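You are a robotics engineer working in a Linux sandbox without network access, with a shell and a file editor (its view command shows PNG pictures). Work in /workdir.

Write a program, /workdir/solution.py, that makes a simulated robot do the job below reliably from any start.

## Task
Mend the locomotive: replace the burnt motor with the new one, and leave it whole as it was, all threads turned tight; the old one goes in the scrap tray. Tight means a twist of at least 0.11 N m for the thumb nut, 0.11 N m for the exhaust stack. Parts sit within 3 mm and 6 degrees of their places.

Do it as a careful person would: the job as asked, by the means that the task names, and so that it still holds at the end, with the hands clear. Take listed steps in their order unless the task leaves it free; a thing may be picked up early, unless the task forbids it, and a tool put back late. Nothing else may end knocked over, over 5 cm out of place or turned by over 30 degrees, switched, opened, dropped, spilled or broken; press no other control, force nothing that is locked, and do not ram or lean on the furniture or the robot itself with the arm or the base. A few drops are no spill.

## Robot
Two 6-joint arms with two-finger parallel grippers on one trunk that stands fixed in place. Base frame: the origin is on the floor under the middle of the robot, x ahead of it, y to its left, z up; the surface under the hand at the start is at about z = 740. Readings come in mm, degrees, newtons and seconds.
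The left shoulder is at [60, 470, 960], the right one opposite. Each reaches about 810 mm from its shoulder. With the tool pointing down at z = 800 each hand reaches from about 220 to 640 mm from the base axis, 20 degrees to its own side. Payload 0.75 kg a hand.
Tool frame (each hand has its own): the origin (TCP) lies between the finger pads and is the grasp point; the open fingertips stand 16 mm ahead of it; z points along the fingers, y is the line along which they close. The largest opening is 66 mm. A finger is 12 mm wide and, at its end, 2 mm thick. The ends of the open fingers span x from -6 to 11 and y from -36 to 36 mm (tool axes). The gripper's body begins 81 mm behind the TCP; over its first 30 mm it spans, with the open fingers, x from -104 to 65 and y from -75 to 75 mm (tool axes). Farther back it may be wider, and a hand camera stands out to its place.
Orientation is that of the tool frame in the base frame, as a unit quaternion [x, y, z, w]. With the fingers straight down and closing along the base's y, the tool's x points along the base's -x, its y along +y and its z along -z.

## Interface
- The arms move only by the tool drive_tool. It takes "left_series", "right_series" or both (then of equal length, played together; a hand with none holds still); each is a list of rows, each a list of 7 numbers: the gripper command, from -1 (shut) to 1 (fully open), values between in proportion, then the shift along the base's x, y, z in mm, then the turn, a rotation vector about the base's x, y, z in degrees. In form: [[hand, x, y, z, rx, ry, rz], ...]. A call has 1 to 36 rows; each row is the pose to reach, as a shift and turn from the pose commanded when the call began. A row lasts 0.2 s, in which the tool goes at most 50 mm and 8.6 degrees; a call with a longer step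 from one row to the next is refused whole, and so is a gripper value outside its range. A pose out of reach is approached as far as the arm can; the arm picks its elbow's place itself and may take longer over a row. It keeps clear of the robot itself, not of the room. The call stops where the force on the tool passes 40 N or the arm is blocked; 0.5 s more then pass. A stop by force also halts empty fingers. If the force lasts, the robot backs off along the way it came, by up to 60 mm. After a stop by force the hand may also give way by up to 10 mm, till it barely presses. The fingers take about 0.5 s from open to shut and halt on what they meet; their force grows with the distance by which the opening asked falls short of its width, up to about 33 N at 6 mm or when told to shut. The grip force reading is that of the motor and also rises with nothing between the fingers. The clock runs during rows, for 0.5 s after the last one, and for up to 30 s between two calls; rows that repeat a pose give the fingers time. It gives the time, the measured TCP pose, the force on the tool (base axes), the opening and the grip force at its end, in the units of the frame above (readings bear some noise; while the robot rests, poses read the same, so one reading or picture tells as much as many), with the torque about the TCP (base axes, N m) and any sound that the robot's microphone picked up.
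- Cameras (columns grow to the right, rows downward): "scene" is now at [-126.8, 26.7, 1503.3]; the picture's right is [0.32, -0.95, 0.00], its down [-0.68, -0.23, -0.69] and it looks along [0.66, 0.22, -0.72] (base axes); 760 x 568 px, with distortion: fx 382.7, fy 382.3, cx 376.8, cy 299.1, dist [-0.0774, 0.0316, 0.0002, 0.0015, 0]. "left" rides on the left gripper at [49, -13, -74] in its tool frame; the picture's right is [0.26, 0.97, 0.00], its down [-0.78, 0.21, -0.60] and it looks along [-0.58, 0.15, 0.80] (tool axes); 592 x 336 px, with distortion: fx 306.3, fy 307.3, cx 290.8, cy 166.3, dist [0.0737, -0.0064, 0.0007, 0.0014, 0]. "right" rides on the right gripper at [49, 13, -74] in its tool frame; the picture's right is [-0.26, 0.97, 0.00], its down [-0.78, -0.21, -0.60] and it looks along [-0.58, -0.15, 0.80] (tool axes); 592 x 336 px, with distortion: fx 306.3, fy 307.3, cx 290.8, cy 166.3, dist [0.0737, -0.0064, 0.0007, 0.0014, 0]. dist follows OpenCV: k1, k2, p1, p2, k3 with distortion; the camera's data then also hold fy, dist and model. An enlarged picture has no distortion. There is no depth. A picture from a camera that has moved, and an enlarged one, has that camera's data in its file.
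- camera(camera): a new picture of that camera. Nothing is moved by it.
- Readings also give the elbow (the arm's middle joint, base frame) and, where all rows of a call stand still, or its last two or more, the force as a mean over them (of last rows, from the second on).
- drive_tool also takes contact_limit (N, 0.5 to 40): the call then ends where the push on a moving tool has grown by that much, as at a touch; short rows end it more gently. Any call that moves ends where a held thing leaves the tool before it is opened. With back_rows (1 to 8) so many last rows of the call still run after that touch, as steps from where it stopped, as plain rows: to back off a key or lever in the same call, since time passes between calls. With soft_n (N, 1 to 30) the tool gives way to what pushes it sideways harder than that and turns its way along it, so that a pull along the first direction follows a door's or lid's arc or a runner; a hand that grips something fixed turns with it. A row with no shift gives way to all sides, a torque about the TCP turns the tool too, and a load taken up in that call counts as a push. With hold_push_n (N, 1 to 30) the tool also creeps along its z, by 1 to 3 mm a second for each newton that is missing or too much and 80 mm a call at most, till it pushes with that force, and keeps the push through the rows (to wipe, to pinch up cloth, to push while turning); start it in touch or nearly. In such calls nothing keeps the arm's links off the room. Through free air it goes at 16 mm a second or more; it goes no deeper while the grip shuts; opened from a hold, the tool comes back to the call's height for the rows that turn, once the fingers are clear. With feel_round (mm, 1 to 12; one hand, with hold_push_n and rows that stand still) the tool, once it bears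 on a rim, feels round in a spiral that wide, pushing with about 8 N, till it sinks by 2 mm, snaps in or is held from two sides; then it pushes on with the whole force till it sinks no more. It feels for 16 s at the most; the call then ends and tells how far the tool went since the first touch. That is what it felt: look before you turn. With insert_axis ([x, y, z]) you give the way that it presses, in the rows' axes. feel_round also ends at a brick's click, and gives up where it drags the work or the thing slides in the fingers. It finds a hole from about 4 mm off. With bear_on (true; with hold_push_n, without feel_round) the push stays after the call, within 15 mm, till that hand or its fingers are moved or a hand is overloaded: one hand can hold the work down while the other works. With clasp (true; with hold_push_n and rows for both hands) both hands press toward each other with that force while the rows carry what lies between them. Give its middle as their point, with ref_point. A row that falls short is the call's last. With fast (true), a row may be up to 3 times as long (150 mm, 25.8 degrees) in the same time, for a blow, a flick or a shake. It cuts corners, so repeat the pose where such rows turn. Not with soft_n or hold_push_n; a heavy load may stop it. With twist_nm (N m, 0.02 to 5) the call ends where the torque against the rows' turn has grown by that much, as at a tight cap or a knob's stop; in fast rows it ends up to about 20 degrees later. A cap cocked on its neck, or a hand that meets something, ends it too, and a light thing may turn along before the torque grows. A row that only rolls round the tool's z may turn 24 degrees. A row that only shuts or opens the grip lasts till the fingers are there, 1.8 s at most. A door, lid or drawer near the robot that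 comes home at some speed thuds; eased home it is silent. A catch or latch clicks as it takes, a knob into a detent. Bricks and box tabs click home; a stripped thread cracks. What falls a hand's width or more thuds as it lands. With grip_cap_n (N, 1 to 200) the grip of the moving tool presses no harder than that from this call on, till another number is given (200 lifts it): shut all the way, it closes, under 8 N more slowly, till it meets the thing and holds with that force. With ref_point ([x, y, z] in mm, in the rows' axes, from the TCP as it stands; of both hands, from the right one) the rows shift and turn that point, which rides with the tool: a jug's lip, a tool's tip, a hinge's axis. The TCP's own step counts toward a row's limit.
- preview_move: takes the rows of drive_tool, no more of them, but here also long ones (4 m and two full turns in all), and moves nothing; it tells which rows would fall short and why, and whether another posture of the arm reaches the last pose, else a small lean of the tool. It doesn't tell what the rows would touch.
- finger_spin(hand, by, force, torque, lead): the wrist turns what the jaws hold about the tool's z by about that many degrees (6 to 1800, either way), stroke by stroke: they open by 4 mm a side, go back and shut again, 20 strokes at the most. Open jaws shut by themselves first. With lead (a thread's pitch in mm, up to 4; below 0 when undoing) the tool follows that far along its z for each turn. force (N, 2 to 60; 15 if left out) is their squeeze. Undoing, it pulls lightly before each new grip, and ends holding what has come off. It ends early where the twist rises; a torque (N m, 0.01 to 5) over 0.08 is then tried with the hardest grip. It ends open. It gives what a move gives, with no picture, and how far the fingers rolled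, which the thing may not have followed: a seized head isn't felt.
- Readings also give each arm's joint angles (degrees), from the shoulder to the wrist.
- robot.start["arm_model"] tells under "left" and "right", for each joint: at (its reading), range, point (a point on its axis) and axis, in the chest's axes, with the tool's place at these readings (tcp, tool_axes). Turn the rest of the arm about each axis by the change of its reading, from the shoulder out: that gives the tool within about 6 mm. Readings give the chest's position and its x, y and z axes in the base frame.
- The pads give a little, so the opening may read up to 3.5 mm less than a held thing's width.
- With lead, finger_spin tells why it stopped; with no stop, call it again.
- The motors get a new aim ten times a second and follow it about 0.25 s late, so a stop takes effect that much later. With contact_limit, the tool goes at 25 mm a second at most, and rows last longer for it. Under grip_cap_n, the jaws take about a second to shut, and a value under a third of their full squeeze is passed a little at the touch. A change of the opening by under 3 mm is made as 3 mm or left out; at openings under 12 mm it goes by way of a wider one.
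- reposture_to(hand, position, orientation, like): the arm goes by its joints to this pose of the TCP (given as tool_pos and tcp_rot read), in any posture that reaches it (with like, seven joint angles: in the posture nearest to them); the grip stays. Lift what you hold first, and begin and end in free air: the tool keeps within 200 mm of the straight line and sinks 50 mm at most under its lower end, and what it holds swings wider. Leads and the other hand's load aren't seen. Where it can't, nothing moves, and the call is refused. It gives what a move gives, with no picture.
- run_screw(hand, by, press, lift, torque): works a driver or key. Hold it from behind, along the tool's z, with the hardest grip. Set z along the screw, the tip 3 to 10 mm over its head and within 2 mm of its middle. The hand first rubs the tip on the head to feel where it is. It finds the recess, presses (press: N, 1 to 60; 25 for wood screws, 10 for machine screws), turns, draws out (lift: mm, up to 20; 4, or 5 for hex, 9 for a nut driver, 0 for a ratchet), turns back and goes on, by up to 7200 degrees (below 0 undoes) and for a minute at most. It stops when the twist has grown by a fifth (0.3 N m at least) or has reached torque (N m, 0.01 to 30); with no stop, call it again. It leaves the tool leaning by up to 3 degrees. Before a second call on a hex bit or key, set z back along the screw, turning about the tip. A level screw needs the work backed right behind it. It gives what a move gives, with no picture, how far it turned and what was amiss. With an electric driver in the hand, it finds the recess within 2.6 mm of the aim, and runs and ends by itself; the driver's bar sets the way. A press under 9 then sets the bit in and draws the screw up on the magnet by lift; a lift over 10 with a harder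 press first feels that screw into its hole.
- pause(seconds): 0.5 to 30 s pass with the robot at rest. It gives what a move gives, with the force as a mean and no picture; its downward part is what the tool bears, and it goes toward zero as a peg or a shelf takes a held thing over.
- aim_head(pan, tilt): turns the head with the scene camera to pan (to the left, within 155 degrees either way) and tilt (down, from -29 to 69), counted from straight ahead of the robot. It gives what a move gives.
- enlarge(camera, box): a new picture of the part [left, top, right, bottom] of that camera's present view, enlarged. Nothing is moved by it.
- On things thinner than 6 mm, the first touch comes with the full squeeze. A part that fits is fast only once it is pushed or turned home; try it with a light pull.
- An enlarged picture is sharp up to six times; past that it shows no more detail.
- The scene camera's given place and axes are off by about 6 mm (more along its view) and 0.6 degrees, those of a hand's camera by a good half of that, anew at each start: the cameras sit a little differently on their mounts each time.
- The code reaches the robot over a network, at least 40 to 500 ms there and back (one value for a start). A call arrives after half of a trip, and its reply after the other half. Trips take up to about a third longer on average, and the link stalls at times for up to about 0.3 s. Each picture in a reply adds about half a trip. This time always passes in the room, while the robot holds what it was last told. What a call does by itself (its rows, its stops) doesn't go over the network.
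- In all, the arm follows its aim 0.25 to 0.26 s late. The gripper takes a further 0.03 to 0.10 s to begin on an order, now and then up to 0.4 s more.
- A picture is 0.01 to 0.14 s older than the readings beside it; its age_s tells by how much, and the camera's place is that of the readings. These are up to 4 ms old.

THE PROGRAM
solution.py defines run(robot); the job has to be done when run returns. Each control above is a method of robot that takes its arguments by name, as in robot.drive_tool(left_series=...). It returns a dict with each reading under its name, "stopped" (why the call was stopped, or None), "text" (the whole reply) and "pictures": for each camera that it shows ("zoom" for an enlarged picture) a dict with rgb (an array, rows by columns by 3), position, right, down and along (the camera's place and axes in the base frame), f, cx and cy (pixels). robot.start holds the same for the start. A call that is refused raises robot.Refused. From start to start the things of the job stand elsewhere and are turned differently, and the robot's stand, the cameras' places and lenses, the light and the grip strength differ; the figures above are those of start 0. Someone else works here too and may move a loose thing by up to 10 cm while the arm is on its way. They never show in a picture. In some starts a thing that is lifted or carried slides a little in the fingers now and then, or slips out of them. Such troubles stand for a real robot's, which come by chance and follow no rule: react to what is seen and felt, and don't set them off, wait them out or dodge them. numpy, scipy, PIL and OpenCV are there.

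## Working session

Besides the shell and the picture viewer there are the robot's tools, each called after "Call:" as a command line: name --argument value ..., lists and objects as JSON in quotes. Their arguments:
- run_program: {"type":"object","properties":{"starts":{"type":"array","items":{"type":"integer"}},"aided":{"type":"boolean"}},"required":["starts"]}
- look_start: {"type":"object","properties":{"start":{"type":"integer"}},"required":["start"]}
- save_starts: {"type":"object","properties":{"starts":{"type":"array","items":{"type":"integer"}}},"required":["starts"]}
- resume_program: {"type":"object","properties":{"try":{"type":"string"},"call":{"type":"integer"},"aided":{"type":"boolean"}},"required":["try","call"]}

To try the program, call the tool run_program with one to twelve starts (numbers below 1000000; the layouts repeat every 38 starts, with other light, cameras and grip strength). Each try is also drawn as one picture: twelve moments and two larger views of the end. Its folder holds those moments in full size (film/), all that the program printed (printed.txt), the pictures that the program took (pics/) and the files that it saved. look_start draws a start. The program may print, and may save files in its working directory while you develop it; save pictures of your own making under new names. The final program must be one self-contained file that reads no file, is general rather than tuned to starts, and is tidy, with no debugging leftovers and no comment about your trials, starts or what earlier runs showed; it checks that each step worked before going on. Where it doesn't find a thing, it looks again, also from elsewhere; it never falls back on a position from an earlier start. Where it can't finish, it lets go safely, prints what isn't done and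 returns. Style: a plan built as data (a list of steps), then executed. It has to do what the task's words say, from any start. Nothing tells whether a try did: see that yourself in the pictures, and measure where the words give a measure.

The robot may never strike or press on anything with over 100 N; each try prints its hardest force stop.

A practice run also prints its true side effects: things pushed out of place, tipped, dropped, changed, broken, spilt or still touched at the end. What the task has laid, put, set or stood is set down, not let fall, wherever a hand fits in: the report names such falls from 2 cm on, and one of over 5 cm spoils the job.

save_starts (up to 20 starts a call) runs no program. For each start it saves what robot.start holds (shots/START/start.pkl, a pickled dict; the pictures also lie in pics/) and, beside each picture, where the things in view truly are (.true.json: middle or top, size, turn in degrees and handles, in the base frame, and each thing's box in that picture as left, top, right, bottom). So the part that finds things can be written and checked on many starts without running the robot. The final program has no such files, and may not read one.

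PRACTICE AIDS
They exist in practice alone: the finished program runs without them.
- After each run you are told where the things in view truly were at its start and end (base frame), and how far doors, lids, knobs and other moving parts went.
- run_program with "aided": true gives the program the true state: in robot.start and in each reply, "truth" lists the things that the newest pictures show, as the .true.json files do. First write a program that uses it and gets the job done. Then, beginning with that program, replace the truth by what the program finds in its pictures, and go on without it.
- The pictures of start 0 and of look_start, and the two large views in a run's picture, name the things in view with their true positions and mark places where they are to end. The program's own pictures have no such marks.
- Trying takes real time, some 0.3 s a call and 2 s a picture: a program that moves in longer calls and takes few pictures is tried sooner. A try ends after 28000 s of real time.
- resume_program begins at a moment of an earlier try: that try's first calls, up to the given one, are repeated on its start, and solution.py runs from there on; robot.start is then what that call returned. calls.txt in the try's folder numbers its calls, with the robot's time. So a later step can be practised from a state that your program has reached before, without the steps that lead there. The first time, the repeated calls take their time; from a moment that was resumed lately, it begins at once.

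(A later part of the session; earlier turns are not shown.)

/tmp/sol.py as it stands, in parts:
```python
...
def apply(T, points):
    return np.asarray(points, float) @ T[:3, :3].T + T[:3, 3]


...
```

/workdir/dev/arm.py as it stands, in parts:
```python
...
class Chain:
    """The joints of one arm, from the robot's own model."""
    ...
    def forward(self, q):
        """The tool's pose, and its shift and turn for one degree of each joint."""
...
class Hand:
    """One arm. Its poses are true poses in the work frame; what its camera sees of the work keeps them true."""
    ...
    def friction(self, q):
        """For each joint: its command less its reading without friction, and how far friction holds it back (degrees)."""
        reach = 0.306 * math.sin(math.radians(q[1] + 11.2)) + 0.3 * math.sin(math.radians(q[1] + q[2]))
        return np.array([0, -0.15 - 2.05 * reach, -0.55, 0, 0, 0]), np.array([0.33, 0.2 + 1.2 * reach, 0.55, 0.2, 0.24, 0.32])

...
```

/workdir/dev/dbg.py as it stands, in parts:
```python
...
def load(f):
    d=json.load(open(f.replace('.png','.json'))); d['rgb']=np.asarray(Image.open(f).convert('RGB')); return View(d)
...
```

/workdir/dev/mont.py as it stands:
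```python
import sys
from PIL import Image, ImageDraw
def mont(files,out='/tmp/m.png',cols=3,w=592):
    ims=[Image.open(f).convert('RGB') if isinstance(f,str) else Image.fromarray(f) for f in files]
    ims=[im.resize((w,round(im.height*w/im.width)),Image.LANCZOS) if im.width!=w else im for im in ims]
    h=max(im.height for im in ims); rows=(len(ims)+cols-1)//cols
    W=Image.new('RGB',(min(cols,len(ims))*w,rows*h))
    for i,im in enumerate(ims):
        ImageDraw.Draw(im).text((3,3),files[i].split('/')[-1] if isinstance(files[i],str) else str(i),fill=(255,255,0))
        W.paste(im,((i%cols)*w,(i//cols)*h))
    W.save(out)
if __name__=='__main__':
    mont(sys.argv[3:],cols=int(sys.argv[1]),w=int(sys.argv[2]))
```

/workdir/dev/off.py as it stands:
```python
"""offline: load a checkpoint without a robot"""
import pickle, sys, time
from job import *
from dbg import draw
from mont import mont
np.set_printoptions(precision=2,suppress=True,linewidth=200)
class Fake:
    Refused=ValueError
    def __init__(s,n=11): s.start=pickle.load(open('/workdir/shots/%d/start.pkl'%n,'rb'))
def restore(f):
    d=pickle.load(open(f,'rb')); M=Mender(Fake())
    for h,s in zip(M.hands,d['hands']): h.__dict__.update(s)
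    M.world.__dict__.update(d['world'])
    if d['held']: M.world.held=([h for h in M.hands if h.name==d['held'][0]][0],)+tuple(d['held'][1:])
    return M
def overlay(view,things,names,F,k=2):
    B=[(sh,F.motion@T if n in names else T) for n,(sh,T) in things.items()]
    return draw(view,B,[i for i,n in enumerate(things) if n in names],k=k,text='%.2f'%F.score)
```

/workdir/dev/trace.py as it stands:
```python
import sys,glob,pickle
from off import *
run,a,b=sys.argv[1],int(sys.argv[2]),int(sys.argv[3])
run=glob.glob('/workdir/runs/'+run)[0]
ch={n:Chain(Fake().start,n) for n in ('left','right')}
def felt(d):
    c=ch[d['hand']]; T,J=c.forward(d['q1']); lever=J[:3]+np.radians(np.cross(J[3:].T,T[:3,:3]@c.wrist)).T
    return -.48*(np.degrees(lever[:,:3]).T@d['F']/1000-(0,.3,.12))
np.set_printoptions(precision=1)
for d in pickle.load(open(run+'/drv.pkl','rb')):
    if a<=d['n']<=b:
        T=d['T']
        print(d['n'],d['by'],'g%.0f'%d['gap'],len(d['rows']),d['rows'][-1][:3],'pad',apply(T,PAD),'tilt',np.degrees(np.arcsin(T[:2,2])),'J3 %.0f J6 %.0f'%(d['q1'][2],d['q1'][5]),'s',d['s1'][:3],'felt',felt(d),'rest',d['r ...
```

```bash
cd /workdir/dev; sed -n '/STEP 13/,$p' ../runs/042_start0/out.txt | cut -c1-200| grep -v File | head -50; python trace.py 042_start0 755 790; sed -n '/STEP 13/,/STEP 14/p' ../runs/042_start3/out.txt | cut -c1-200| grep -v File | sed -n 18,60p
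```

```text
STEP 13 screw_on stack
   screwing stack left lean 2.0 stretch 592
   screwing stack left lean 2.0 stretch 592
   744 sight_loose/sight stack x [-0.6  0.4 -0.   0.   0.2  0.1] s0.67 n119
   747 ease x3 miss [ 0.2 -0.4  0.7]
   754 shut gap 14.8 pad [-139.2  -94.3  763.3] tilt [-1.1  0.4]
   viewpoint [0. 0.]
   761 take_bearings/sight_loco loco x [-0.3  0.7 -0.4 -0.1  0.2 -0.2] s0.44 n451
   761 take_bearings/sight_loco loco x [-1.   0.9 -1.  -0.2 -0.3 -0.1] s0.44 n558
   761 sight_held/sight stack x [-0.8  0.2  1.2 -0.  -0.2  0. ] s0.58 n153
   763 take_bearings/sight_loco loco x [ 0.2  0.2 -0.2 -0.   0.   0. ] s0.44 n471
   763 sight_held/sight stack x [ 0.2 -0.2  0.4  0.  -0.1 -0. ] s0.57 n152
   764 g/sight_over_place loco x [-0.  -0.1 -0.  -0.   0.   0. ] s0.47 n1868
   764 sight_over_place/sight stack x [-1.1  0.6 -1.   0.   0.  -0. ] s0.68 n17
   764 hangs at [ 0.9 -0.3 33.1  0.2  0.2  0.4]
   766 take_bearings/sight_loco loco x [ 0.1  0.   0.5 -0.   0.1 -0. ] s0.46 n513
   766 sight_held/sight stack x [ 0.   0.  -0.1  0.  -0.1 -0. ] s0.57 n155
   767 g/sight_over_place loco x [-0.  -0.1 -0.  -0.   0.   0. ] s0.47 n1845
   767 sight_over_place/sight stack x [-1.   0.6 -0.9  0.   0.   0. ] s0.63 n19
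   767 hangs at [-0.2  0.5 21.2 -0.2 -0.2 -0. ]
   771 ease x4 miss [-0.1 -0.1  0.1]
   774 plumb x3 miss [ 0.2 -1.2  7.6]
   775 press (4, 1.2) {} foot [  0.5 -87.7 869.1] F [6.0, -8.4, 6.1] | 
   STOP 776 drive_tool stopped in row 6 (left hand): it sank and bears again, or is held from two sides; the commanded pose is now the measured one
   776 press (6, 1.2) {'feel_round': 3} foot [  1.8 -89.2 860.2] F [0.1, -0.1, 1.6] | the left tool went since the first touch: [1.0, -0.9, -9.0] / stopped in row 6 (left hand): it sank and bears agai
   777 rolled to -151 gap 14.8 pad [  2.1 -86.5 873.9] tilt [ 1.8 -1. ] M 0.14
   781 ease x3 miss [-0.2  0.4 -0.1]
!! 784 Trouble with the stack: the hand is held off its aim.

== saved t784 call 784 t 1287.9 real 1382
   792 survey/follow_loco loco x [-0.1 -0.4  0.   0.  -0.   0.2] s0.28 n2499
   792 survey/follow_loco loco x [-0.2 -0.5  0.1  0.1 -0.   0.3] s0.28 n2500
!! 792 Trouble with the stack: the board is not where it was.

== saved t792 call 792 t 1297.0 real 1394
   795 survey/follow_loco loco x [-0.1 -0.4  0.   0.  -0.   0.2] s0.28 n2500
   795 survey/follow_loco loco x [-0.2 -0.5  0.1  0.1 -0.   0.3] s0.28 n2497
!! 795 Trouble with the stack: the board is not where it was.

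== saved t795 call 795 t 1297.0 real 1401
Traceback (most recent call last):
arm.Trouble: giving up on the stack

755 steer g15 4 [ 2.9 -3.9 11.5] pad [-137.7  -96.1  769.6] tilt [-1.2  0.7] J3 72 J6 -16 s [-0.3  0.6 -0.5] felt [-0.1 -0.1 -0.6] rest [-0.1 -0.4] miss [ 1.5 -1.9  1. ]
756 steer g15 4 [-2.4 -2.5 15.2] pad [-138.   -94.9  775.2] tilt [-1.6  1.7] J3 71 J6 -16 s [ 0.  -0.6 -0.5] felt [ 0.2 -0.9 -0.4] rest [-0.1 -0.3] miss [ 1.2 -0.7  1.3]
757 steer g15 2 [-2.9 -1.1  5.8] pad [-138.6  -95.8  781.1] tilt [-1.6  1.6] J3 70 J6 -16 s [ 0.3 -0.8 -0.5] felt [ 0.2 -1.3 -0.6] rest [-0.1 -0. ] miss [ 0.6 -1.5  1.9]
758 move g15 1 [-2.1  6.4  2.3] pad [-139.6  -94.2  787.7] tilt [-1.1  0.7] J3 72 J6 -16 s [ 0.1 -0.8  0.5] felt [ 0.1 -1.   0.3] rest [ 0.1 -0.3] 
759 move g15 4 [ -0.6   1.5 116.7] pad [-139.2  -94.9  901. ] tilt [-1.2  0.6] J3 64 J6 -16 s [ 0.2 -0.8 -0.5] felt [-0.1 -1.  -0.6] rest [0.1 0. ] 
760 move g15 27 [141.   21.5 -15.1] pad [ -0.1 -82.4 898. ] tilt [ 1.2 -0.2] J3 35 J6 154 s [-0.3  0.9 -0.5] felt [-0.1  0.5  0. ] rest [-0.  -0.1] 
762 move g15 1 [-2.2 -3.8 -0.1] pad [  1.5 -85.9 899. ] tilt [ 0.4 -0.2] J3 32 J6 155 s [-0.1  0.9  0.5] felt [-0.   0.7 -0.1] rest [ 0.3 -1. ] 
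765 move g15 1 [-1.5  0.4  1.1] pad [  0.3 -85.4 887.5] tilt [ 0.6 -0.5] J3 36 J6 154 s [-0.1 -0.9 -0.5] felt [ 0.  -0.9  0.1] rest [0.1 0.6] 
768 steer g15 2 [-0.7 -1.2 -5.7] pad [  0.4 -86.  883.3] tilt [ 0.7 -0.7] J3 37 J6 154 s [ 0.1 -0.7  0.5] felt [-0.  -0.8  0.1] rest [ 0.1 -0.1] miss [ 0.6 -1.   0.5]
769 steer g15 1 [0.7 1.9 1.4] pad [ -0.1 -85.7 882.2] tilt [ 0.6 -0.6] J3 38 J6 154 s [-0.1 -0.9  0.5] felt [-0.  -0.8  0.1] rest [ 0.1 -0.1] miss [ 0.1 -0.6 -0.6]
770 steer g15 1 [1.2 1.8 0.5] pad [ -0.5 -85.2 882.6] tilt [ 0.6 -0.5] J3 38 J6 154 s [-0.3 -0.9  0.5] felt [-0.3 -1.2 -0.2] rest [ 0.1 -0.2] miss [-0.4 -0.2 -0.2]
771 steer g15 1 [0.2 0.4 0.2] pad [ -0.3 -85.2 882.9] tilt [ 0.6 -0.5] J3 38 J6 154 s [-0.3 -0.9  0.5] felt [ 0.1 -1.1 -0.1] rest [ 0.1 -0.1] miss [-0.1 -0.1  0.1]
772 steer g15 1 [ 0.2  0.  -3.2] pad [ -0.9 -84.2 880.2] tilt [ 0.5 -0.5] J3 39 J6 154 s [-0.3 -0.9  0.5] felt [-0.1 -0.9  0.2] rest [ 0.1 -0.2] miss [-0.8  0.8  0.2]
773 steer g15 2 [-0.5 -1.5 -6.4] pad [ -0.3 -85.2 879.4] tilt [ 0.8 -0.8] J3 39 J6 154 s [-0.2 -0.9  0.5] felt [-0.   0.1  0.6] rest [0.1 0.2] miss [-0.1 -0.2  2.3]
774 steer g15 2 [ 1.   0.8 -5.8] pad [ -0.1 -86.1 878.9] tilt [ 1.1 -1.3] J3 40 J6 154 s [-0.3 -0.9  0.5] felt [-0.2  0.9  0.9] rest [0.1 0.8] miss [ 0.2 -1.2  4.7]
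775 g g15 6 [0. 0. 0.] pad [  0.3 -86.5 878.8] tilt [ 1.2 -1.4] J3 41 J6 154 s [-0.3 -0.8  0.5] felt [-0.2  1.2  1. ] rest [0.1 0.6] 
776 g g15 6 [0. 0. 0.] pad [  1.5 -87.8 869.9] tilt [ 1.7 -2.3] J3 43 J6 154 s [-0.   0.8  0.5] felt [0.  0.6 0.3] rest [0.  0.5] 
777 roll g15 18 [ 0.6 -1.8 11.2] pad [  2.1 -86.5 873.9] tilt [ 1.8 -1. ] J3 41 J6 -151 s [-0.3 -0.9  0.5] felt [-0.1 -0.4  0.2] rest [1.1 0.4] 
778 g g42 1 [0. 0. 0.] pad [  3.3 -87.2 874. ] tilt [ 2.1 -1.2] J3 41 J6 -152 s [-0.2 -0.5  0.3] felt [ 0.2 -0.5 -0.1] rest [1.3 0.2] 
779 steer g42 2 [-6.5 -2.7 -2.6] pad [ -0.6 -88.7 868.7] tilt [ 2.1 -1.1] J3 42 J6 -151 s [ 0.3 -0.9  0.5] felt [ 0.3 -1.1  0.1] rest [1.3 0.6] miss [-0.6 -2.6  0.4]
780 steer g42 3 [ 5.7  6.7 -0.5] pad [  2.  -85.4 868.7] tilt [ 2.2 -1.1] J3 43 J6 -152 s [-0.3 -0.8  0.5] felt [ 0.  -0.8  0. ] rest [1.3 0.7] miss [2.  0.7 0.4]
781 steer g42 3 [-6.8 -4.6 -0.4] pad [ -0.2 -85.7 868.2] tilt [ 2.2 -1.2] J3 44 J6 -152 s [ 0.3 -0.8  0.5] felt [ 0.  -1.   0.2] rest [1.3 0.4] miss [-0.2  0.4 -0.1]
782 roll g42 13 [ 5.2  3.1 -6. ] pad [  7.5 -80.4 869. ] tilt [ 2.6 -2.1] J3 45 J6 152 s [ 0.3  0.7 -0.5] felt [0.3 0.1 0.6] rest [0.3 1.1] 
783 steer g42 3 [-8.3 -6.5  1.7] pad [  1.5 -85.1 869.4] tilt [ 2.9 -2. ] J3 46 J6 153 s [ 0.3  0.5 -0.5] felt [ 0.4 -0.3  0.5] rest [0.4 1.5] miss [1.5 1.  1.1]
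784 steer g42 1 [-1.7 -0.5  1.5] pad [ -8.  -93.1 869.4] tilt [ 2.7 -2.2] J3 46 J6 154 s [-0.3  0.2 -0.2] felt [-0.1 -0.4  0.1] rest [0.1 1.5] miss [-8. -7.  1.]
785 g g42 1 [0. 0. 0.] pad [ -8.4 -93.3 869.4] tilt [ 2.7 -2.2] J3 46 J6 154 s [-0.3  0.2 -0.3] felt [ 0.2 -0.5  0.1] rest [0.1 1.5] 
786 move g42 5 [-0.9  1.3 44.8] pad [-10.3 -90.4 913.1] tilt [ 1.9 -1.4] J3 38 J6 154 s [-0.3  0.7 -0.5] felt [-0.  -0.8 -1.1] rest [0.1 0.5] 
787 move g42 4 [-22.1  28.6 120.1] pad [ -29.9  -66.2 1043.5] tilt [ 2.7 -2.4] J3 16 J6 154 s [-0.3  0.1  0.5] felt [0.  0.8 0.3] rest [0.1 1.7] 
788 move g42 15 [-82.5 450.1   4.1] pad [-122.3  385.9 1055. ] tilt [-2.9 -1.2] J3 107 J6 -5 s [-0.3 -0.5  0.5] felt [ 0.  -0.5  0.2] rest [-0.6 -1.1] 
   792 g/sight_over_place loco x [-0.  -0.1 -0.  -0.   0.   0. ] s0.51 n1546
   792 sight_over_place/sight stack x [-0.3  0.9 -0.4  0.2  0.   0. ] s0.71 n68
   792 hangs at [ 0.8  1.  21.7  0.5  0.  -0. ]
   798 ease x6 miss [ 0.3 -0.2  2. ]
   802 plumb x4 miss [1.4 1.5 6.1]
   803 press (4, 1.2) {} foot [  2.3 -84.3 867.5] F [-6.6, -3.8, 7.9] | 
   804 press (6, 1.2) {'feel_round': 3} foot [  5.4 -84.3 865.8] F [-11.0, -8.9, 9.9] | the right tool went since the first touch: [3.0, 0.1, -1.9]
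   806 plumb x2 miss [-2.3 -1.2 -5.7]
   808 take_bearings/sight_loco loco x [ 0.8 -0.1  0.1  0.1  0.   0.5] s0.55 n215
   808 sight_held/sight stack x [ 0.4 -0.2  0.5 -0.1  0.1 -0. ] s0.66 n152
   809 g/sight_over_place loco x [ 0.1  0.1 -0.  -0.   0.   0.6] s0.52 n1616
   809 sight_over_place/sight stack x [-0.2  0.6 -0.2 -0.2  0.1 -0. ] s0.72 n72
   809 hangs at [-2.1  2.6 24.4  0.   0.1 -0.7]
   811 take_bearings/sight_loco loco x [ 0.3  0.3 -0.1 -0.1  0.   0.2] s0.56 n277
   811 sight_held/sight stack x [ 0.2 -0.4  0.2 -0.   0.  -0. ] s0.67 n152
   812 g/sight_over_place loco x [ 0.1  0.1 -0.  -0.   0.   0.6] s0.52 n1616
   812 sight_over_place/sight stack x [-0.1  0.5 -0.1 -0.1  0.1  0. ] s0.71 n67
   812 hangs at [ 0.2 -0.3 22.   0.1 -0.  -0.4]
   814 ease x2 miss [-0.3 -0.1  0. ]
   818 plumb x4 miss [0.6 0.5 5.7]
   819 press (4, 1.2) {} foot [  2.  -86.6 858.1] F [3.0, 2.2, 11.2] | 
   820 rolled to 156 gap 14.2 pad [  1.1 -90.2 865.1] tilt [ 0.7 -0.1] M 0.13
!! 824 Trouble with the stack: the hand is held off its aim.

== saved t824 call 824 t 1363.4 real 1429
   screwing stack right lean 1.0 stretch 561
   836 take_bearings/sight_loco loco x [-1.6 -1.2  0.1  0.1 -0.6 -0.3] s0.46 n339
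   844 shut gap 14.3 pad [ -0.3 -86.8 866.3] tilt [-1.5 -0.9]
   845 rolled to 156 gap 14.0 pad [  0.9 -87.4 866.1] tilt [-0.9 -1.4] M 0.13
   850 rolled to 153 gap 14.6 pad [  0.7 -88.1 868.1] tilt [-0.7 -1.9] M 0.11
   855 rolled to 153 gap 14.9 pad [  0.9 -86.8 868.5] tilt [-0.5 -1.6] M 0.14
   STOP 859 drive_tool stopped in row 16 (right hand): the torque grew by the amount asked; the commanded pose is now the measured one
   859 rolled to 94 gap 14.5 pad [  0.6 -87.7 868.9] tilt [ 0.3 -1.5] M -0.28
   864 ease x4 miss [0.8 0.5 0.2]
   870 ease x5 miss [-0.5 -0.  -1.1]
   872 rolled to -149 gap 15.4 pad [ -0.5 -86.3 867.4] tilt [-2.8 -4.1] M 0.30
   873 rolled to -146 gap 15.4 pad [ -0.  -86.2 867.5] tilt [-2.8 -3.8] M 0.28
   874 rolled to -142 gap 15.0 pad [ -0.6 -84.6 869.8] tilt [-3.  -3.6] M 0.29
   875 rolled to -134 gap 14.8 pad [ -0.1 -84.8 869.8] tilt [-2.9 -3.5] M 0.18
   883 survey/follow_loco loco x [-0.5 -0.6 -0.  -0.  -0.   0.1] s0.57 n2423
   at [  0.  -86.1 856. ] | true stack [  0. -86. 872.] y57 t0
== saved s13 call 883 t 1471.2 real 1543
STEP 14 put_on cab
```

```bash
cd /workdir/runs/042_start0; ls; ls film | head -20; sed -n 776,788p calls.txt | cut -c1-260; cd /workdir/dev; python - <<'E'
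import pickle,numpy as np
np.set_printoptions(precision=2,suppress=True,linewidth=200)
for d in pickle.load(open('/workdir/runs/042_start0/drv.pkl','rb')):
    if 776<=d['n']<=786: print(d['n'],d['by'],d['t'],d['q1'],'F',d['F'],'M',d['M'],'row',d['rows'][-1])
E
```

```text
calls.txt
drv.pkl
fail.pkl
film
film.png
out.txt
ov
pics
printed.txt
s0.pkl
s1.pkl
s10.pkl
s11.pkl
s12.pkl
s2.pkl
s3.pkl
s4.pkl
s5.pkl
s6.pkl
s7.pkl
s8.pkl
s9.pkl
solution.py
t784.pkl
t792.pkl
t795.pkl
00_0s.png
01_44s.png
02_95s.png
03_141s.png
04_219s.png
05_305s.png
06_469s.png
07_648s.png
08_802s.png
09_940s.png
10_1160s.png
11_1302s.png
776 1271.7 s drive_tool
777 1277.3 s drive_tool
778 1278.4 s drive_tool
779 1279.5 s drive_tool
780 1281.0 s drive_tool
781 1282.3 s drive_tool
782 1285.7 s drive_tool
783 1287.0 s drive_tool
784 1287.9 s drive_tool
785 1288.9 s drive_tool
786 1290.6 s drive_tool
787 1292.2 s drive_tool
788 1296.1 s drive_tool
776 g 1271.7 [ 49.35  51.1   43.21   2.21  82.2  153.7 ] F [0.1, -0.1, 1.6] M [-0.02, 0.02, -0.05] row [0. 0. 0. 0. 0. 0.]
777 roll 1277.3 [  49.88   52.     40.68    1.2    84.74 -151.43] F [6.2, -8.2, 0.4] M [-0.23, 0.11, 0.13] row [ 0.59 -1.85 11.23 -1.66  3.81 53.47]
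778 g 1278.4 [  49.89   52.02   40.65    1.06   84.43 -151.8 ] F [3.8, -3.6, -1.4] M [0.05, 0.06, 0.02] row [0. 0. 0. 0. 0. 0.]
779 steer 1279.5 [  50.32   51.78   42.12    0.96   83.3  -151.5 ] F [11.9, -12.6, -1.1] M [0.01, 0.06, -0.06] row [-6.46 -2.73 -2.61 -0.    0.    0.  ]
780 steer 1281.0 [  49.91   51.36   42.92    0.96   82.84 -151.85] F [8.1, -9.5, -1.0] M [0.0, 0.03, 0.06] row [ 5.69  6.67 -0.45  0.   -0.    0.  ]
781 steer 1282.3 [  50.09   50.88   43.93    0.99   82.24 -151.67] F [11.1, -13.1, -0.5] M [0.05, 0.1, -0.06] row [-6.76 -4.61 -0.44  0.    0.    0.  ]
782 roll 1285.7 [ 48.7   50.15  45.21   1.41  80.8  151.9 ] F [9.9, -9.6, 2.7] M [0.07, 0.15, -0.08] row [  5.24   3.15  -6.03   2.01  -4.83 -54.74]
783 steer 1287.0 [ 49.57  49.84  45.72   1.09  80.45 153.47] F [10.4, -9.9, 1.4] M [0.01, 0.13, -0.11] row [-8.34 -6.52  1.67 -0.    0.    0.  ]
784 steer 1287.9 [ 50.73  49.85  45.7    1.28  80.45 153.69] F [4.9, -6.6, -0.4] M [-0.01, -0.07, -0.09] row [-1.66 -0.47  1.52  0.    0.   -0.  ]
785 g 1288.9 [ 50.77  49.83  45.74   1.29  80.44 153.71] F [6.2, -6.5, -0.5] M [0.01, -0.1, -0.12] row [0. 0. 0. 0. 0. 0.]
786 move 1290.6 [ 50.69  49.56  37.84   1.39  89.75 153.77] F [-12.6, 15.3, -9.1] M [-0.13, 0.07, 0.06] row [-0.87  1.32 44.78  0.32  0.27 -0.37]
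```

```bash
cd /workdir/dev; cat > resid.py <<'E'
import sys,glob,pickle
from off import *
ch={n:Chain(Fake().start,n) for n in ('left','right')}
H=Hand(Fake(),'left')
def felt(d):
    c=ch[d['hand']]; T,J=c.forward(d['q1']); lever=J[:3]+np.radians(np.cross(J[3:].T,T[:3,:3]@c.wrist)).T
    return -.48*(np.degrees(lever[:,:3]).T@d['F']/1000-(0,.3,.12))
def cmdq(d): return d['q1']+H.friction(d['q1'])[0]+np.r_[felt(d),0,0,0]
def series(run):
    D=pickle.load(open(run+'/drv.pkl','rb')); last={}
    for d in D:
        p=last.get(d['hand']); last[d['hand']]=d
        if p is None or np.abs(p['q1']-d['q0']).max()>.5: continue
        c=ch[d['hand']]
        aim=lambda e: c.forward(e['q1']+H.friction(e['q1'])[0]+e['s1']+e['rest'])[0][:3,:3]
        R0=aim(p); R1=rot(d['rows'][-1][3:])@R0
        exp=d['rows'][-1][:3]+(R1-R0)@c.wrist
        w=lambda e: apply(c.forward(cmdq(e))[0],c.wrist)
        r=w(d)-w(p)-exp
        a=w(d)-c.points[1]; a[2]=0; a/=np.linalg.norm(a)
        yield d,np.array([r@a,r@np.cross((0,0,1),a),r[2]])
if __name__=='__main__':
    np.set_printoptions(precision=1)
    import collections
    S=collections.defaultdict(list)
    for run in sorted(glob.glob('/workdir/runs/'+sys.argv[1])):
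        for d,r in series(run):
            k=d['by']+(' press' if 'hold_push_n' in d['opt'] else '')+(' shut' if d['grip']==-1 else ' open')
            S[k].append(r)
            if len(sys.argv)>2 and (abs(r[1])>4 or abs(r[0])>3.5) and d['by']!='move': print(run[-6:],d['n'],k,len(d['rows']),r,'J3 %.0f J6 %.0f->%.0f'%(d['q1'][2],d['q0'][5],d['q1'][5]),d['rows'][-1],d['rest'][3:5])
    for k,v in S.items(): print(k,len(v),'mean',np.mean(v,0),'sd',np.std(v,0),'max',np.abs(v).max(0))
E
python resid.py '042*' 1 | tail -90
```

```text
start4 426 g shut 1 [-0.7  4.3 -2.3] J3 82 J6 66->66 [0. 0. 0. 0. 0. 0.] [0.1 0.2]
start6 41 steer open 3 [-0.3 -4.5  0.7] J3 51 J6 -134->-134 [ 4.   4.1 -6.5  0.  -0.  -0. ] [ 0.1 -0.2]
start6 66 g open 1 [-3.9  1.3  1.5] J3 106 J6 -13->-12 [0. 0. 0. 0. 0. 0.] [0.1 0.1]
start6 83 roll shut 18 [-0.1 -4.7  4.3] J3 59 J6 153->-152 [ -1.9   1.   -0.   -2.4   3.5 -53.7] [-0.2  0.2]
start6 91 roll open 13 [-1.   4.4  0.9] J3 59 J6 -152->153 [ 3.8 -3.7  4.9  2.5 -3.7 53.8] [0.2 0.3]
start6 94 steer open 2 [-0.9 -4.7  3.5] J3 59 J6 153->153 [-4.5  5.  -1.1  0.   0.   0. ] [-0.1  0.1]
start6 107 steer shut 1 [-0.1 -5.1  3.6] J3 60 J6 -153->-154 [0.1 2.1 3.  0.  0.  0. ] [ 0.1 -0.6]
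start6 127 g open 1 [-3.6  0.4  1.6] J3 106 J6 -13->-13 [0. 0. 0. 0. 0. 0.] [0. 0.]
start6 132 steer open 3 [-0.2 -6.8 -4.6] J3 56 J6 130->130 [-7.7  5.2  3.3  0.   0.   0. ] [ 0.2 -0.9]
start6 133 steer open 2 [-2.   4.   0.9] J3 55 J6 130->130 [2.5 3.9 4.2 0.  0.  0. ] [ 0.2 -0.5]
start6 140 steer open 2 [-0.3 -4.   4.7] J3 58 J6 129->129 [ 3.8  1.3  5.6 -0.  -0.   0. ] [ 0.1 -0.2]
start6 144 steer shut 3 [ 0.  -4.2 -0.7] J3 55 J6 129->130 [-4.8  5.5  8.7  0.   0.  -0. ] [ 0.1 -0.3]
start6 166 steer open 3 [ 0.2 -4.9  0. ] J3 36 J6 -153->-153 [ 5.1  4.  -8.1  0.  -0.   0. ] [0.1 0.6]
start6 169 steer open 2 [-0.4  7.5  0.5] J3 39 J6 -153->-153 [-4.1 -5.3 -1.6 -0.   0.  -0. ] [0.1 0.4]
start6 172 roll shut 18 [-1.3 -4.7 12.2] J3 39 J6 -153->153 [  3.8   3.    6.2  -0.5  -2.9 -53.5] [0.1 0.2]
start6 173 g open 1 [-0.3  4.2  2.7] J3 39 J6 153->153 [0. 0. 0. 0. 0. 0.] [0.1 0.2]
start6 179 g shut 1 [ 2.1 -4.1 -8.3] J3 39 J6 -153->-153 [0. 0. 0. 0. 0. 0.] [ 0.2 -0. ]
start6 180 roll shut 18 [ 0.3  4.8 -1.6] J3 39 J6 -153->152 [  0.6   2.5  -4.2   0.6  -2.7 -53.8] [ 0.2 -0.2]
start6 204 g shut 1 [-0.1 -4.3 -3.8] J3 40 J6 -153->-153 [0. 0. 0. 0. 0. 0.] [0.1 0. ]
start6 237 g open 1 [-3.6  0.  -0.2] J3 107 J6 -13->-13 [0. 0. 0. 0. 0. 0.] [0.1 0. ]
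start6 259 steer open 2 [-0. -7.  0.] J3 46 J6 153->153 [-5.8  5.   0.6  0.   0.   0. ] [-0.2 -0.7]
start6 269 g open 1 [-0.2 -4.6  0.9] J3 45 J6 -153->-154 [0. 0. 0. 0. 0. 0.] [ 0.  -0.1]
start6 270 roll open 13 [-0.6  4.3  0.4] J3 45 J6 -154->153 [ 1.8 -1.2  0.1  3.5 -3.9 53.1] [0.  0.2]
start6 280 roll open 13 [-1.7  5.7 -3.3] J3 44 J6 -153->153 [ 4.3 -3.7 -2.1  4.1 -3.4 53. ] [0.2 0. ]
start6 292 roll shut 18 [-0.1 -5.4  6.2] J3 44 J6 153->-143 [ -5.4   3.5  -8.6  -5.9   4.4 -62.9] [-0.1  0.8]
start6 294 steer open 2 [ 0.8 -5.8 -4.3] J3 42 J6 -144->-143 [-1.3  3.9 -1.4  0.   0.   0. ] [0.1 0.3]
start6 297 roll open 13 [-1.5  5.   1.3] J3 40 J6 -143->152 [ 3.5 -4.7 -2.7  5.7 -3.  62.9] [0.  0.6]
start6 302 steer open 2 [-0.4  5.   1.6] J3 39 J6 154->153 [ 5.7 -5.2 -1.9 -0.  -0.  -0. ] [ 0.2 -0.2]
start6 304 roll shut 18 [-0.5 -5.9  4. ] J3 40 J6 153->-152 [ -3.4   2.9   3.8  -5.1   2.6 -53.5] [0.  0.3]
start6 306 steer shut 2 [ 1.2  7.6 -6.2] J3 39 J6 -153->-153 [ 3.9 -3.1  3.  -0.  -0.  -0. ] [0.1 0.1]
start6 309 steer shut 3 [-0.1 -4.   1.6] J3 36 J6 -153->-152 [-5.5  4.2  8.7  0.   0.   0. ] [0.1 0.2]
start6 329 steer open 3 [ 0.5  4.8 -3.2] J3 54 J6 130->130 [ 5.  -5.3 -6.9 -0.  -0.  -0. ] [ 0.2 -0.1]
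start6 330 steer open 3 [-0.7 -8.6  2.1] J3 54 J6 130->130 [-6.4  5.3  1.6  0.   0.   0. ] [ 0.3 -0.3]
start6 357 steer open 3 [0.6 5.9 5.1] J3 45 J6 134->133 [ 3.2 -6.7 -5.  -0.  -0.  -0. ] [-0.  -0.7]
start6 388 steer open 5 [0.2 5.7 0.6] J3 89 J6 -5->-4 [ -5.5  -4.7 -14.5  -0.    0.    0. ] [0.1 0. ]
start6 391 steer open 3 [ 0.9 -6.2  3.1] J3 90 J6 -4->-4 [ 3.3  4.9 -5.6  0.  -0.   0. ] [ 0.2 -0.3]
start6 418 g press shut 6 [-12.1   0.3  22.3] J3 48 J6 137->136 [0. 0. 0. 0. 0. 0.] [-0.   0.6]
start6 419 steer shut 3 [-0.5  4.3  3.5] J3 45 J6 136->137 [ 0.2 -5.1 10.4  0.  -0.   0. ] [-0.1  1.3]
start6 430 steer shut 2 [-0.4  5.   3.8] J3 46 J6 137->137 [ 0.7  1.6 -6.3 -0.   0.   0. ] [-0.   1.8]
start6 431 g press shut 6 [-0.2 -4.8 -7.1] J3 46 J6 137->137 [0. 0. 0. 0. 0. 0.] [-0.   1.8]
start6 447 steer open 4 [-1.   6.6 -0.5] J3 51 J6 147->146 [  5.7  -5.5 -12.7  -0.   -0.   -0. ] [-0.1 -0.2]
start6 448 steer open 2 [ 0.1 -4.6 -0.4] J3 49 J6 146->146 [-0.2  6.   0.4  0.   0.  -0. ] [-0.1 -0.1]
start6 449 g shut 1 [0.2 4.1 2.2] J3 48 J6 146->146 [0. 0. 0. 0. 0. 0.] [-0.1  0.1]
start6 452 steer shut 4 [ 0.6  4.2 -1.4] J3 45 J6 146->147 [ 1.3  2.  12.2 -0.  -0.  -0. ] [0.1 0.1]
start6 466 steer shut 1 [ 0.2 -4.3 -1.2] J3 52 J6 130->130 [-2.4  2.1  1.4  0.   0.   0. ] [ 0.1 -0. ]
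start6 473 steer shut 2 [ 0.7 -5.4 -5. ] J3 55 J6 129->129 [-2.4  1.7 -4.3  0.   0.  -0. ] [-0.1  0.2]
start6 492 g open 1 [ 0.4 -6.2 -0.5] J3 45 J6 -108->-108 [0. 0. 0. 0. 0. 0.] [-0.1 -0.1]
start6 505 steer open 3 [ 1.   6.8 -3.2] J3 76 J6 -36->-35 [-2.5 -9.2  4.9 -0.   0.  -0. ] [ 0.1 -0.5]
start6 537 steer open 3 [ 0.2 -5.7 -2.4] J3 82 J6 -23->-23 [-3.7  8.1  4.4  0.   0.   0. ] [0.  0.2]
start6 573 roll open 13 [  1.  -30.   -3.7] J3 48 J6 150->-107 [ -4.8   0.2 -10.6  -3.7   4.5 -56.8] [-0.   0.5]
start6 574 g open 1 [-0.8  7.   7.3] J3 48 J6 -107->-106 [0. 0. 0. 0. 0. 0.] [-0.   0.6]
start6 588 steer open 4 [-0.4 -6.5  0.4] J3 45 J6 -157->-156 [-4.9  7.8 -9.3  0.   0.  -0. ] [0.  0.2]
start6 618 steer open 2 [-0.5  5.8  2.8] J3 49 J6 -153->-153 [ 2.9 -3.9  4.6 -0.  -0.  -0. ] [0.1 0.3]
start6 619 g shut 1 [ 1.4 -4.6 -5.4] J3 49 J6 -153->-153 [0. 0. 0. 0. 0. 0.] [0.1 0.3]
start6 620 roll shut 18 [-0.6  5.2  3.7] J3 49 J6 -153->153 [ 0.1 -2.3  1.4  2.4 -4.3 53.3] [0.2 0.3]
start6 621 g open 1 [-0.4 -5.2  1.5] J3 49 J6 153->153 [0. 0. 0. 0. 0. 0.] [-0.2  0.1]
start6 627 roll open 4 [ 4.6  0.  -3.2] J3 47 J6 -71->-154 [ 0.2 -2.4  9.9  4.7 -6.1 81.8] [-1.4  0.3]
start6 629 steer open 3 [ 0.1 -4.5 -4.5] J3 49 J6 -155->-155 [-9.1  5.3  5.5  0.  -0.  -0. ] [-1.4  0.6]
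start6 643 g open 1 [-3.8 -0.7  2. ] J3 106 J6 -5->-5 [0. 0. 0. 0. 0. 0.] [0.  0.1]
start6 648 steer open 3 [-0.   5.8  0.8] J3 71 J6 13->13 [-3.9 -9.6  4.6 -0.   0.  -0. ] [0.  0.2]
start6 673 steer shut 3 [-0.5 -4.1  3.8] J3 38 J6 154->154 [ 6.5  4.4 -4.8  0.  -0.   0. ] [-0.1 -0.4]
start6 675 steer shut 2 [-0.1  4.5  1.6] J3 38 J6 154->154 [-4.7 -4.4 -4.3 -0.   0.  -0. ] [-0.1 -0.1]
start6 708 steer open 3 [-1.   8.8  5.4] J3 40 J6 153->153 [-5.8 -4.3  4.  -0.   0.  -0. ] [ 0.  -0.7]
start6 713 steer open 2 [-0.1 -4.9 -2.4] J3 40 J6 -153->-153 [ 4.9  0.1 -4.   0.  -0.  -0. ] [ 0.3 -0.3]
start6 715 roll open 13 [ 0.4  7.2 -5. ] J3 41 J6 -153->152 [  0.4  -0.6   1.4  -0.6  -4.1 -53.3] [ 0.8 -1.2]
start6 716 g open 1 [-0.1 -8.9  1.7] J3 41 J6 152->153 [0. 0. 0. 0. 0. 0.] [ 0.3 -1. ]
start6 728 steer open 2 [-1.3 -5.2  4.7] J3 30 J6 154->153 [ 4.   2.2 -4.5  0.  -0.   0. ] [-0.   0.3]
start6 729 steer open 3 [-0.1  5.5  1.5] J3 30 J6 153->154 [-7.9 -5.1  6.3 -0.   0.  -0. ] [-0.   0.3]
start6 731 steer open 2 [-0.1 -5.8  3. ] J3 32 J6 154->154 [ 4.6  5.4 -3.5  0.  -0.   0. ] [-0.   0.1]
start6 739 steer open 3 [-0.3  4.5 -2.6] J3 34 J6 153->154 [-4.1 -5.3  5.  -0.   0.  -0. ] [-0.  -0.3]
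start6 744 steer open 2 [-1.   4.3  7.3] J3 34 J6 -152->-152 [-3.9 -1.9 -0.7 -0.   0.  -0. ] [-0.1 -0.5]
start6 755 steer open 3 [ 0.2  7.3 -2.7] J3 31 J6 74->74 [-2.5 -8.   5.2  0.  -0.   0. ] [-0.1  1. ]
start6 757 steer open 2 [-0.1 -5.3  0.1] J3 33 J6 74->74 [ 4.5  5.4 -0.5 -0.   0.  -0. ] [-0.1  1.6]
start6 758 roll open 4 [ 4.6 -2.3 -6.5] J3 28 J6 74->153 [-6.5 -0.9 -0.2  3.3  1.8 79.1] [1.7 1.5]
start6 760 steer open 2 [ 0.2 -5.5 -5.6] J3 31 J6 154->154 [ 3.9  5.3  0.9 -0.  -0.   0. ] [1.7 1.2]
start6 768 roll shut 1 [-1.5 -5.1  0.8] J3 31 J6 134->126 [-0.4  0.1 -0.1 -0.3  0.  -8. ] [1.4 1.2]
start6 769 roll shut 1 [-0.1  6.7  0.3] J3 31 J6 126->118 [-0.1  0.   1.3 -0.4 -0.1 -8. ] [1.4 1.6]
start6 853 steer shut 2 [ 0.6 -5.3 -3.8] J3 61 J6 -159->-158 [-3.8  4.  -0.8  0.   0.   0. ] [ 0.1 -0.5]
start6 886 roll open 10 [11.2 -0.4  1.2] J3 57 J6 86->-153 [  -4.9    5.4   10.3   -3.1    8.3 -119.4] [ 1.2 -0.3]
start6 887 steer open 3 [-0.6  4.3 -1.5] J3 60 J6 -153->-153 [-8.4  2.2 -7.6  0.   0.  -0. ] [ 1.4 -0.6]
start6 936 steer shut 2 [-0.8 -4.5  3.7] J3 57 J6 -133->-133 [ 5.4  4.3 -3.5  0.  -0.   0. ] [ 0.4 -0.1]
g open 335 mean [-0.3 -0.2  1.9] sd [1.4 1.8 6.4] max [ 5.6  8.9 46.1]
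move open 433 mean [-0.   0.1  0.5] sd [2.  2.6 4.8] max [ 8.  13.9 31. ]
steer open 978 mean [ 0. -0.  0.] sd [0.7 2.8 3.2] max [ 4.6  8.8 37.6]
g shut 245 mean [ 0.4 -0.2 -3.8] sd [0.8 1.9 4. ] max [ 2.5  6.1 14.8]
steer shut 462 mean [0.  0.  0.4] sd [0.7 2.4 3.7] max [ 2.8  7.6 18.2]
move shut 314 mean [ 0.  -0.1 -0.1] sd [1.2 2.3 2.4] max [4.1 7.6 8.9]
g press shut 72 mean [ -0.5  -0.2 -17.4] sd [1.8 1.6 9.9] max [12.1  5.  39.3]
roll shut 233 mean [-0.3 -0.   2.6] sd [1.  2.3 6.9] max [ 3.8  7.3 26.1]
roll open 177 mean [ 0.3  0.6 -0.1] sd [1.5 3.3 2.6] max [11.2 30.   6.6]
```

```bash
cd /workdir/dev; python - <<'E'
from resid import *
np.set_printoptions(precision=1)
for run,a,b in (('042_start0',774,788),('042_start3',817,826),('042_start6',710,717)):
  for d,r in series('/workdir/runs/'+run):
    if a<=d['n']<=b: print(d['n'],d['by'],len(d['rows']),r,'felt',felt(d),'s',d['s1'],'dq',d['q1']-d['q0'],'pad',apply(d['T'],PAD),'M',d['M'],'gap',d['gap'])
E
ls ../runs/042_start0/pics | tail -12
```

```text
774 steer 2 [ 0.5  0.7 -4.1] felt [-0.2  0.9  0.9] s [-0.3 -0.9  0.5 -0.1 -0.1 -0.3] dq [-0.  -0.5  1.   0.2 -1.1 -0. ] pad [ -0.1 -86.1 878.9] M [0.1, 0.02, 0.11] gap 14.8
775 g 6 [ 0.4  0.3 -3.4] felt [-0.2  1.2  1. ] s [-0.3 -0.8  0.5 -0.1  0.1 -0.3] dq [ 0.  -0.1  0.2 -0.  -0.3 -0.1] pad [  0.3 -86.5 878.8] M [0.07, 0.02, 0.07] gap 14.8
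776 g 6 [-3.  -1.7  0.6] felt [0.  0.6 0.3] s [-0.   0.8  0.5 -0.  -0.  -0. ] dq [-0.1 -0.5  2.7  0.2 -3.2 -0.2] pad [  1.5 -87.8 869.9] M [-0.02, 0.02, -0.05] gap 14.8
777 roll 18 [ 2.3 -3.8  3.1] felt [-0.1 -0.4  0.2] s [-0.3 -0.9  0.5  0.1 -0.1 -0.3] dq [   0.5    0.9   -2.5   -1.     2.5 -305.1] pad [  2.1 -86.5 873.9] M [-0.23, 0.11, 0.13] gap 14.8
778 g 1 [-0.4 -3.2  3.5] felt [ 0.2 -0.5 -0.1] s [-0.2 -0.5  0.3  0.   0.1 -0.3] dq [ 0.   0.  -0.  -0.1 -0.3 -0.4] pad [  3.3 -87.2 874. ] M [0.05, 0.06, 0.02] gap 41.8
779 steer 2 [-0.2  1.1  2.2] felt [ 0.3 -1.1  0.1] s [ 0.3 -0.9  0.5  0.1 -0.1  0.3] dq [ 0.4 -0.2  1.5 -0.1 -1.1  0.3] pad [ -0.6 -88.7 868.7] M [0.01, 0.06, -0.06] gap 41.8
780 steer 3 [ 1.1 -1.8 -2.5] felt [ 0.  -0.8  0. ] s [-0.3 -0.8  0.5  0.1 -0.1 -0.3] dq [-0.4 -0.4  0.8 -0.  -0.5 -0.4] pad [  2.  -85.4 868.7] M [0.0, 0.03, 0.06] gap 41.8
781 steer 3 [-0.9  6.3  0.3] felt [ 0.  -1.   0.2] s [ 0.3 -0.8  0.5  0.   0.1  0.3] dq [ 0.2 -0.5  1.   0.  -0.6  0.2] pad [ -0.2 -85.7 868.2] M [0.05, 0.1, -0.06] gap 41.8
782 roll 13 [-1.9  7.9 -6.4] felt [0.3 0.1 0.6] s [ 0.3  0.7 -0.5 -0.1  0.1  0.3] dq [ -1.4  -0.7   1.3   0.4  -1.4 303.6] pad [  7.5 -80.4 869. ] M [0.07, 0.15, -0.08] gap 41.8
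783 steer 3 [-1.3  0.9  3.4] felt [ 0.4 -0.3  0.5] s [ 0.3  0.5 -0.5  0.1  0.1 -0.2] dq [ 0.9 -0.3  0.5 -0.3 -0.4  1.6] pad [  1.5 -85.1 869.4] M [0.01, 0.13, -0.11] gap 41.5
784 steer 1 [ 0.5 -4.7  1.7] felt [-0.1 -0.4  0.1] s [-0.3  0.2 -0.2  0.1  0.1 -0.2] dq [ 1.2  0.  -0.   0.2  0.   0.2] pad [ -8.  -93.1 869.4] M [-0.01, -0.07, -0.09] gap 41.8
785 g 1 [-0.2 -3.3  0.7] felt [ 0.2 -0.5  0.1] s [-0.3  0.2 -0.3  0.1  0.1 -0.3] dq [ 0. -0.  0.  0. -0.  0.] pad [ -8.4 -93.3 869.4] M [0.01, -0.1, -0.12] gap 41.8
786 move 5 [-2.8  2.5  8.3] felt [-0.  -0.8 -1.1] s [-0.3  0.7 -0.5  0.   0.1 -0.3] dq [-0.1 -0.3 -7.9  0.1  9.3  0.1] pad [-10.3 -90.4 913.1] M [-0.13, 0.07, 0.06] gap 41.8
787 move 4 [  3.5  -0.4 -14.3] felt [0.  0.8 0.3] s [-0.3  0.1  0.5  0.  -0.1 -0.3] dq [ -0.1  -2.1 -21.7  -0.   22.5  -0. ] pad [ -29.9  -66.2 1043.5] M [0.04, 0.0, 0.0] gap 41.8
788 move 15 [ 5.7 -4.   8.3] felt [ 0.  -0.5  0.2] s [-0.3 -0.5  0.5 -0.1 -0.1 -0.3] dq [ -57.9  -64.2   90.9    1.4  -19.8 -159. ] pad [-122.3  385.9 1055. ] M [-0.08, -0.04, 0.07] gap 41.8
817 steer 1 [ 0.7  2.4 -7.7] felt [0.  0.5 1. ] s [-0.  -0.8  0.5 -0.1 -0.1 -0.1] dq [ 0.  -0.3  0.7 -0.  -0.7  0. ] pad [ -0.8 -86.4 876.9] M [-0.05, 0.1, 0.0] gap 14.0
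818 steer 2 [  1.7   1.8 -11.7] felt [0.1 2.2 1.6] s [-0.1 -0.8  0.5 -0.1 -0.1 -0.2] dq [-0.  -0.4  0.8 -0.  -0.9  0. ] pad [ -0.5 -86.3 876.9] M [-0.12, 0.17, -0.02] gap 14.0
819 g 6 [ -0.3  -2.1 -15.6] felt [0.  2.8 1.7] s [-0.3 -0.8 -0.5  0.1  0.1 -0.1] dq [-0.1  0.2  1.3 -0.1 -1.9 -0. ] pad [  0.9 -87.4 867.8] M [-0.08, 0.2, -0.02] gap 14.0
820 roll 18 [-0.5 -0.9 -5.6] felt [0.5 4.2 1.9] s [ 0.2  0.  -0.5  0.1 -0.1  0.3] dq [ -0.2  -0.    0.5  -1.   -0.3 306. ] pad [  1.1 -90.2 865.1] M [0.14, 0.19, 0.13] gap 14.2
821 g 1 [-5.6 -2.8 46.1] felt [0.1 0.  0.4] s [ 0.1 -0.  -0.3  0.   0.1  0.3] dq [ 0.   0.   0.   0.1 -0.1  0.2] pad [  0.8 -89.5 864.7] M [-0.01, 0.09, -0.02] gap 42.0
822 steer 2 [  4.6  -0.3 -37.6] felt [0.6 3.3 1. ] s [ 0.3  0.8 -0.5  0.   0.1  0.3] dq [ 0.1  0.4 -0.2 -0.   0.   0.1] pad [  0.6 -89.1 861.9] M [0.2, 0.16, 0.17] gap 41.9
823 steer 2 [-0.6  2.7  7.9] felt [1.  2.1 0.4] s [ 0.3  0.8 -0.5  0.1  0.1  0.3] dq [ 0.1  0.5 -0.9 -0.1  0.8  0.4] pad [  0.3 -88.  861.9] M [0.2, 0.04, 0.14] gap 41.8
824 steer 2 [-0.6 -0.1  7.8] felt [-0.   0.9 -0.1] s [-0.3  0.8 -0.5 -0.   0.1  0.3] dq [ 1.2  0.5 -1.1  0.1  1.4  0.1] pad [ -8.  -79.1 862.5] M [-0.02, -0.08, 0.1] gap 42.0
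825 g 1 [-0.6  1.1  2.1] felt [ 0.1  0.6 -0. ] s [-0.3  0.8 -0.4 -0.   0.1  0.3] dq [ 0.  0. -0.  0.  0.  0.] pad [ -8.  -79.  862.4] M [-0.02, -0.01, 0.11] gap 42.0
826 move 5 [ 1.1 -0.2  2.2] felt [ 0.  -1.  -0.5] s [-0.3 -0.8 -0.5 -0.1 -0.1  0.3] dq [ 0.  -1.5 -7.   0.2  8.7  0.2] pad [ -8.5 -78.5 912.9] M [0.02, -0.08, 0.09] gap 42.0
710 g 1 [-2.  -2.  -1.9] felt [ 0.4 -0.1  0.5] s [ 0.3  0.7 -0.5  0.1  0.1  0.3] dq [ 0.1 -0.5  1.6 -0.2 -1.1  0.2] pad [ -0.4  18.9 842.7] M [0.07, 0.18, -0.06] gap 18.0
711 roll 18 [ 0.2  0.8 14.1] felt [-0.1 -1.2 -0.9] s [-0.1 -0.1  0.3  0.1 -0.1 -0.3] dq [   0.1    0.1   -0.3    1.     1.  -306.2] pad [ -3.5  19.6 843.6] M [0.1, 0.12, 0.11] gap 17.6
712 g 1 [  1.3   0.1 -10.7] felt [-0.1 -0.5 -0.2] s [-0.1  0.   0.1 -0.   0.1 -0.3] dq [-0.  -0.   0.  -0.1 -0.4 -0.2] pad [ -2.4  18.8 843.9] M [0.01, -0.06, 0.02] gap 31.6
713 steer 2 [-0.1 -4.9 -2.4] felt [ 0.1  0.7 -0.1] s [-0.3  0.9 -0.5 -0.1  0.1 -0.3] dq [-0.1  0.1 -1.4  0.   0.4 -0.2] pad [  1.   16.6 849.9] M [0.0, -0.08, 0.06] gap 31.6
714 steer 1 [0.4 3.  2.1] felt [-0.1 -0.1  0.3] s [-0.2 -0.1  0.5 -0.1 -0.1 -0.3] dq [-0.  -0.1  0.8  0.  -0.6 -0. ] pad [  0.5  17.4 846.6] M [0.08, -0.01, 0.02] gap 31.6
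715 roll 13 [ 0.4  7.2 -5. ] felt [ 0.9  0.3 -0.4] s [ 0.3  0.  -0.5  0.1 -0.1  0.3] dq [ -1.5  -0.    0.6  -1.3   1.3 305.6] pad [  8.2  33.8 843.5] M [-0.01, -0.1, -0.2] gap 32.0
716 g 1 [-0.1 -8.9  1.7] felt [ 0.3  0.2 -0.2] s [-0.3  0.   0.1 -0.1  0.1 -0.3] dq [ 1.5 -0.  -0.4  0.7 -0.8  0.8] pad [ -1.9  19.  845.8] M [0.1, 0.06, -0.09] gap 31.6
717 move 5 [-1.7  0.8  1.9] felt [ 0.2  0.3 -0.2] s [-0.3  0.9 -0.5 -0.1  0.1 -0.3] dq [-0.  -0.3 -8.6  0.2  8.2  0.1] pad [ -0.3  16.9 893.7] M [-0.03, -0.12, -0.05] gap 31.6
850_zoom.json
850_zoom.png
851_zoom.json
851_zoom.png
852_zoom.json
852_zoom.png
853_zoom.json
853_zoom.png
854_zoom.json
854_zoom.png
855_zoom.json
855_zoom.png
```

```bash
cd /workdir/runs/042_start0; ls ov | tail -8; python /workdir/dev/mont.py 2 760 $(ls pics/*_zoom.png | tail -2) ; tail -30 printed.txt | cut -c1-250
```

```text
0766_1_loco.jpg
0766_2_stack.jpg
0767_3_loco.jpg
0767_4_stack.jpg
0792_5_loco.jpg
0792_6_loco.jpg
0795_7_loco.jpg
0795_8_loco.jpg
```

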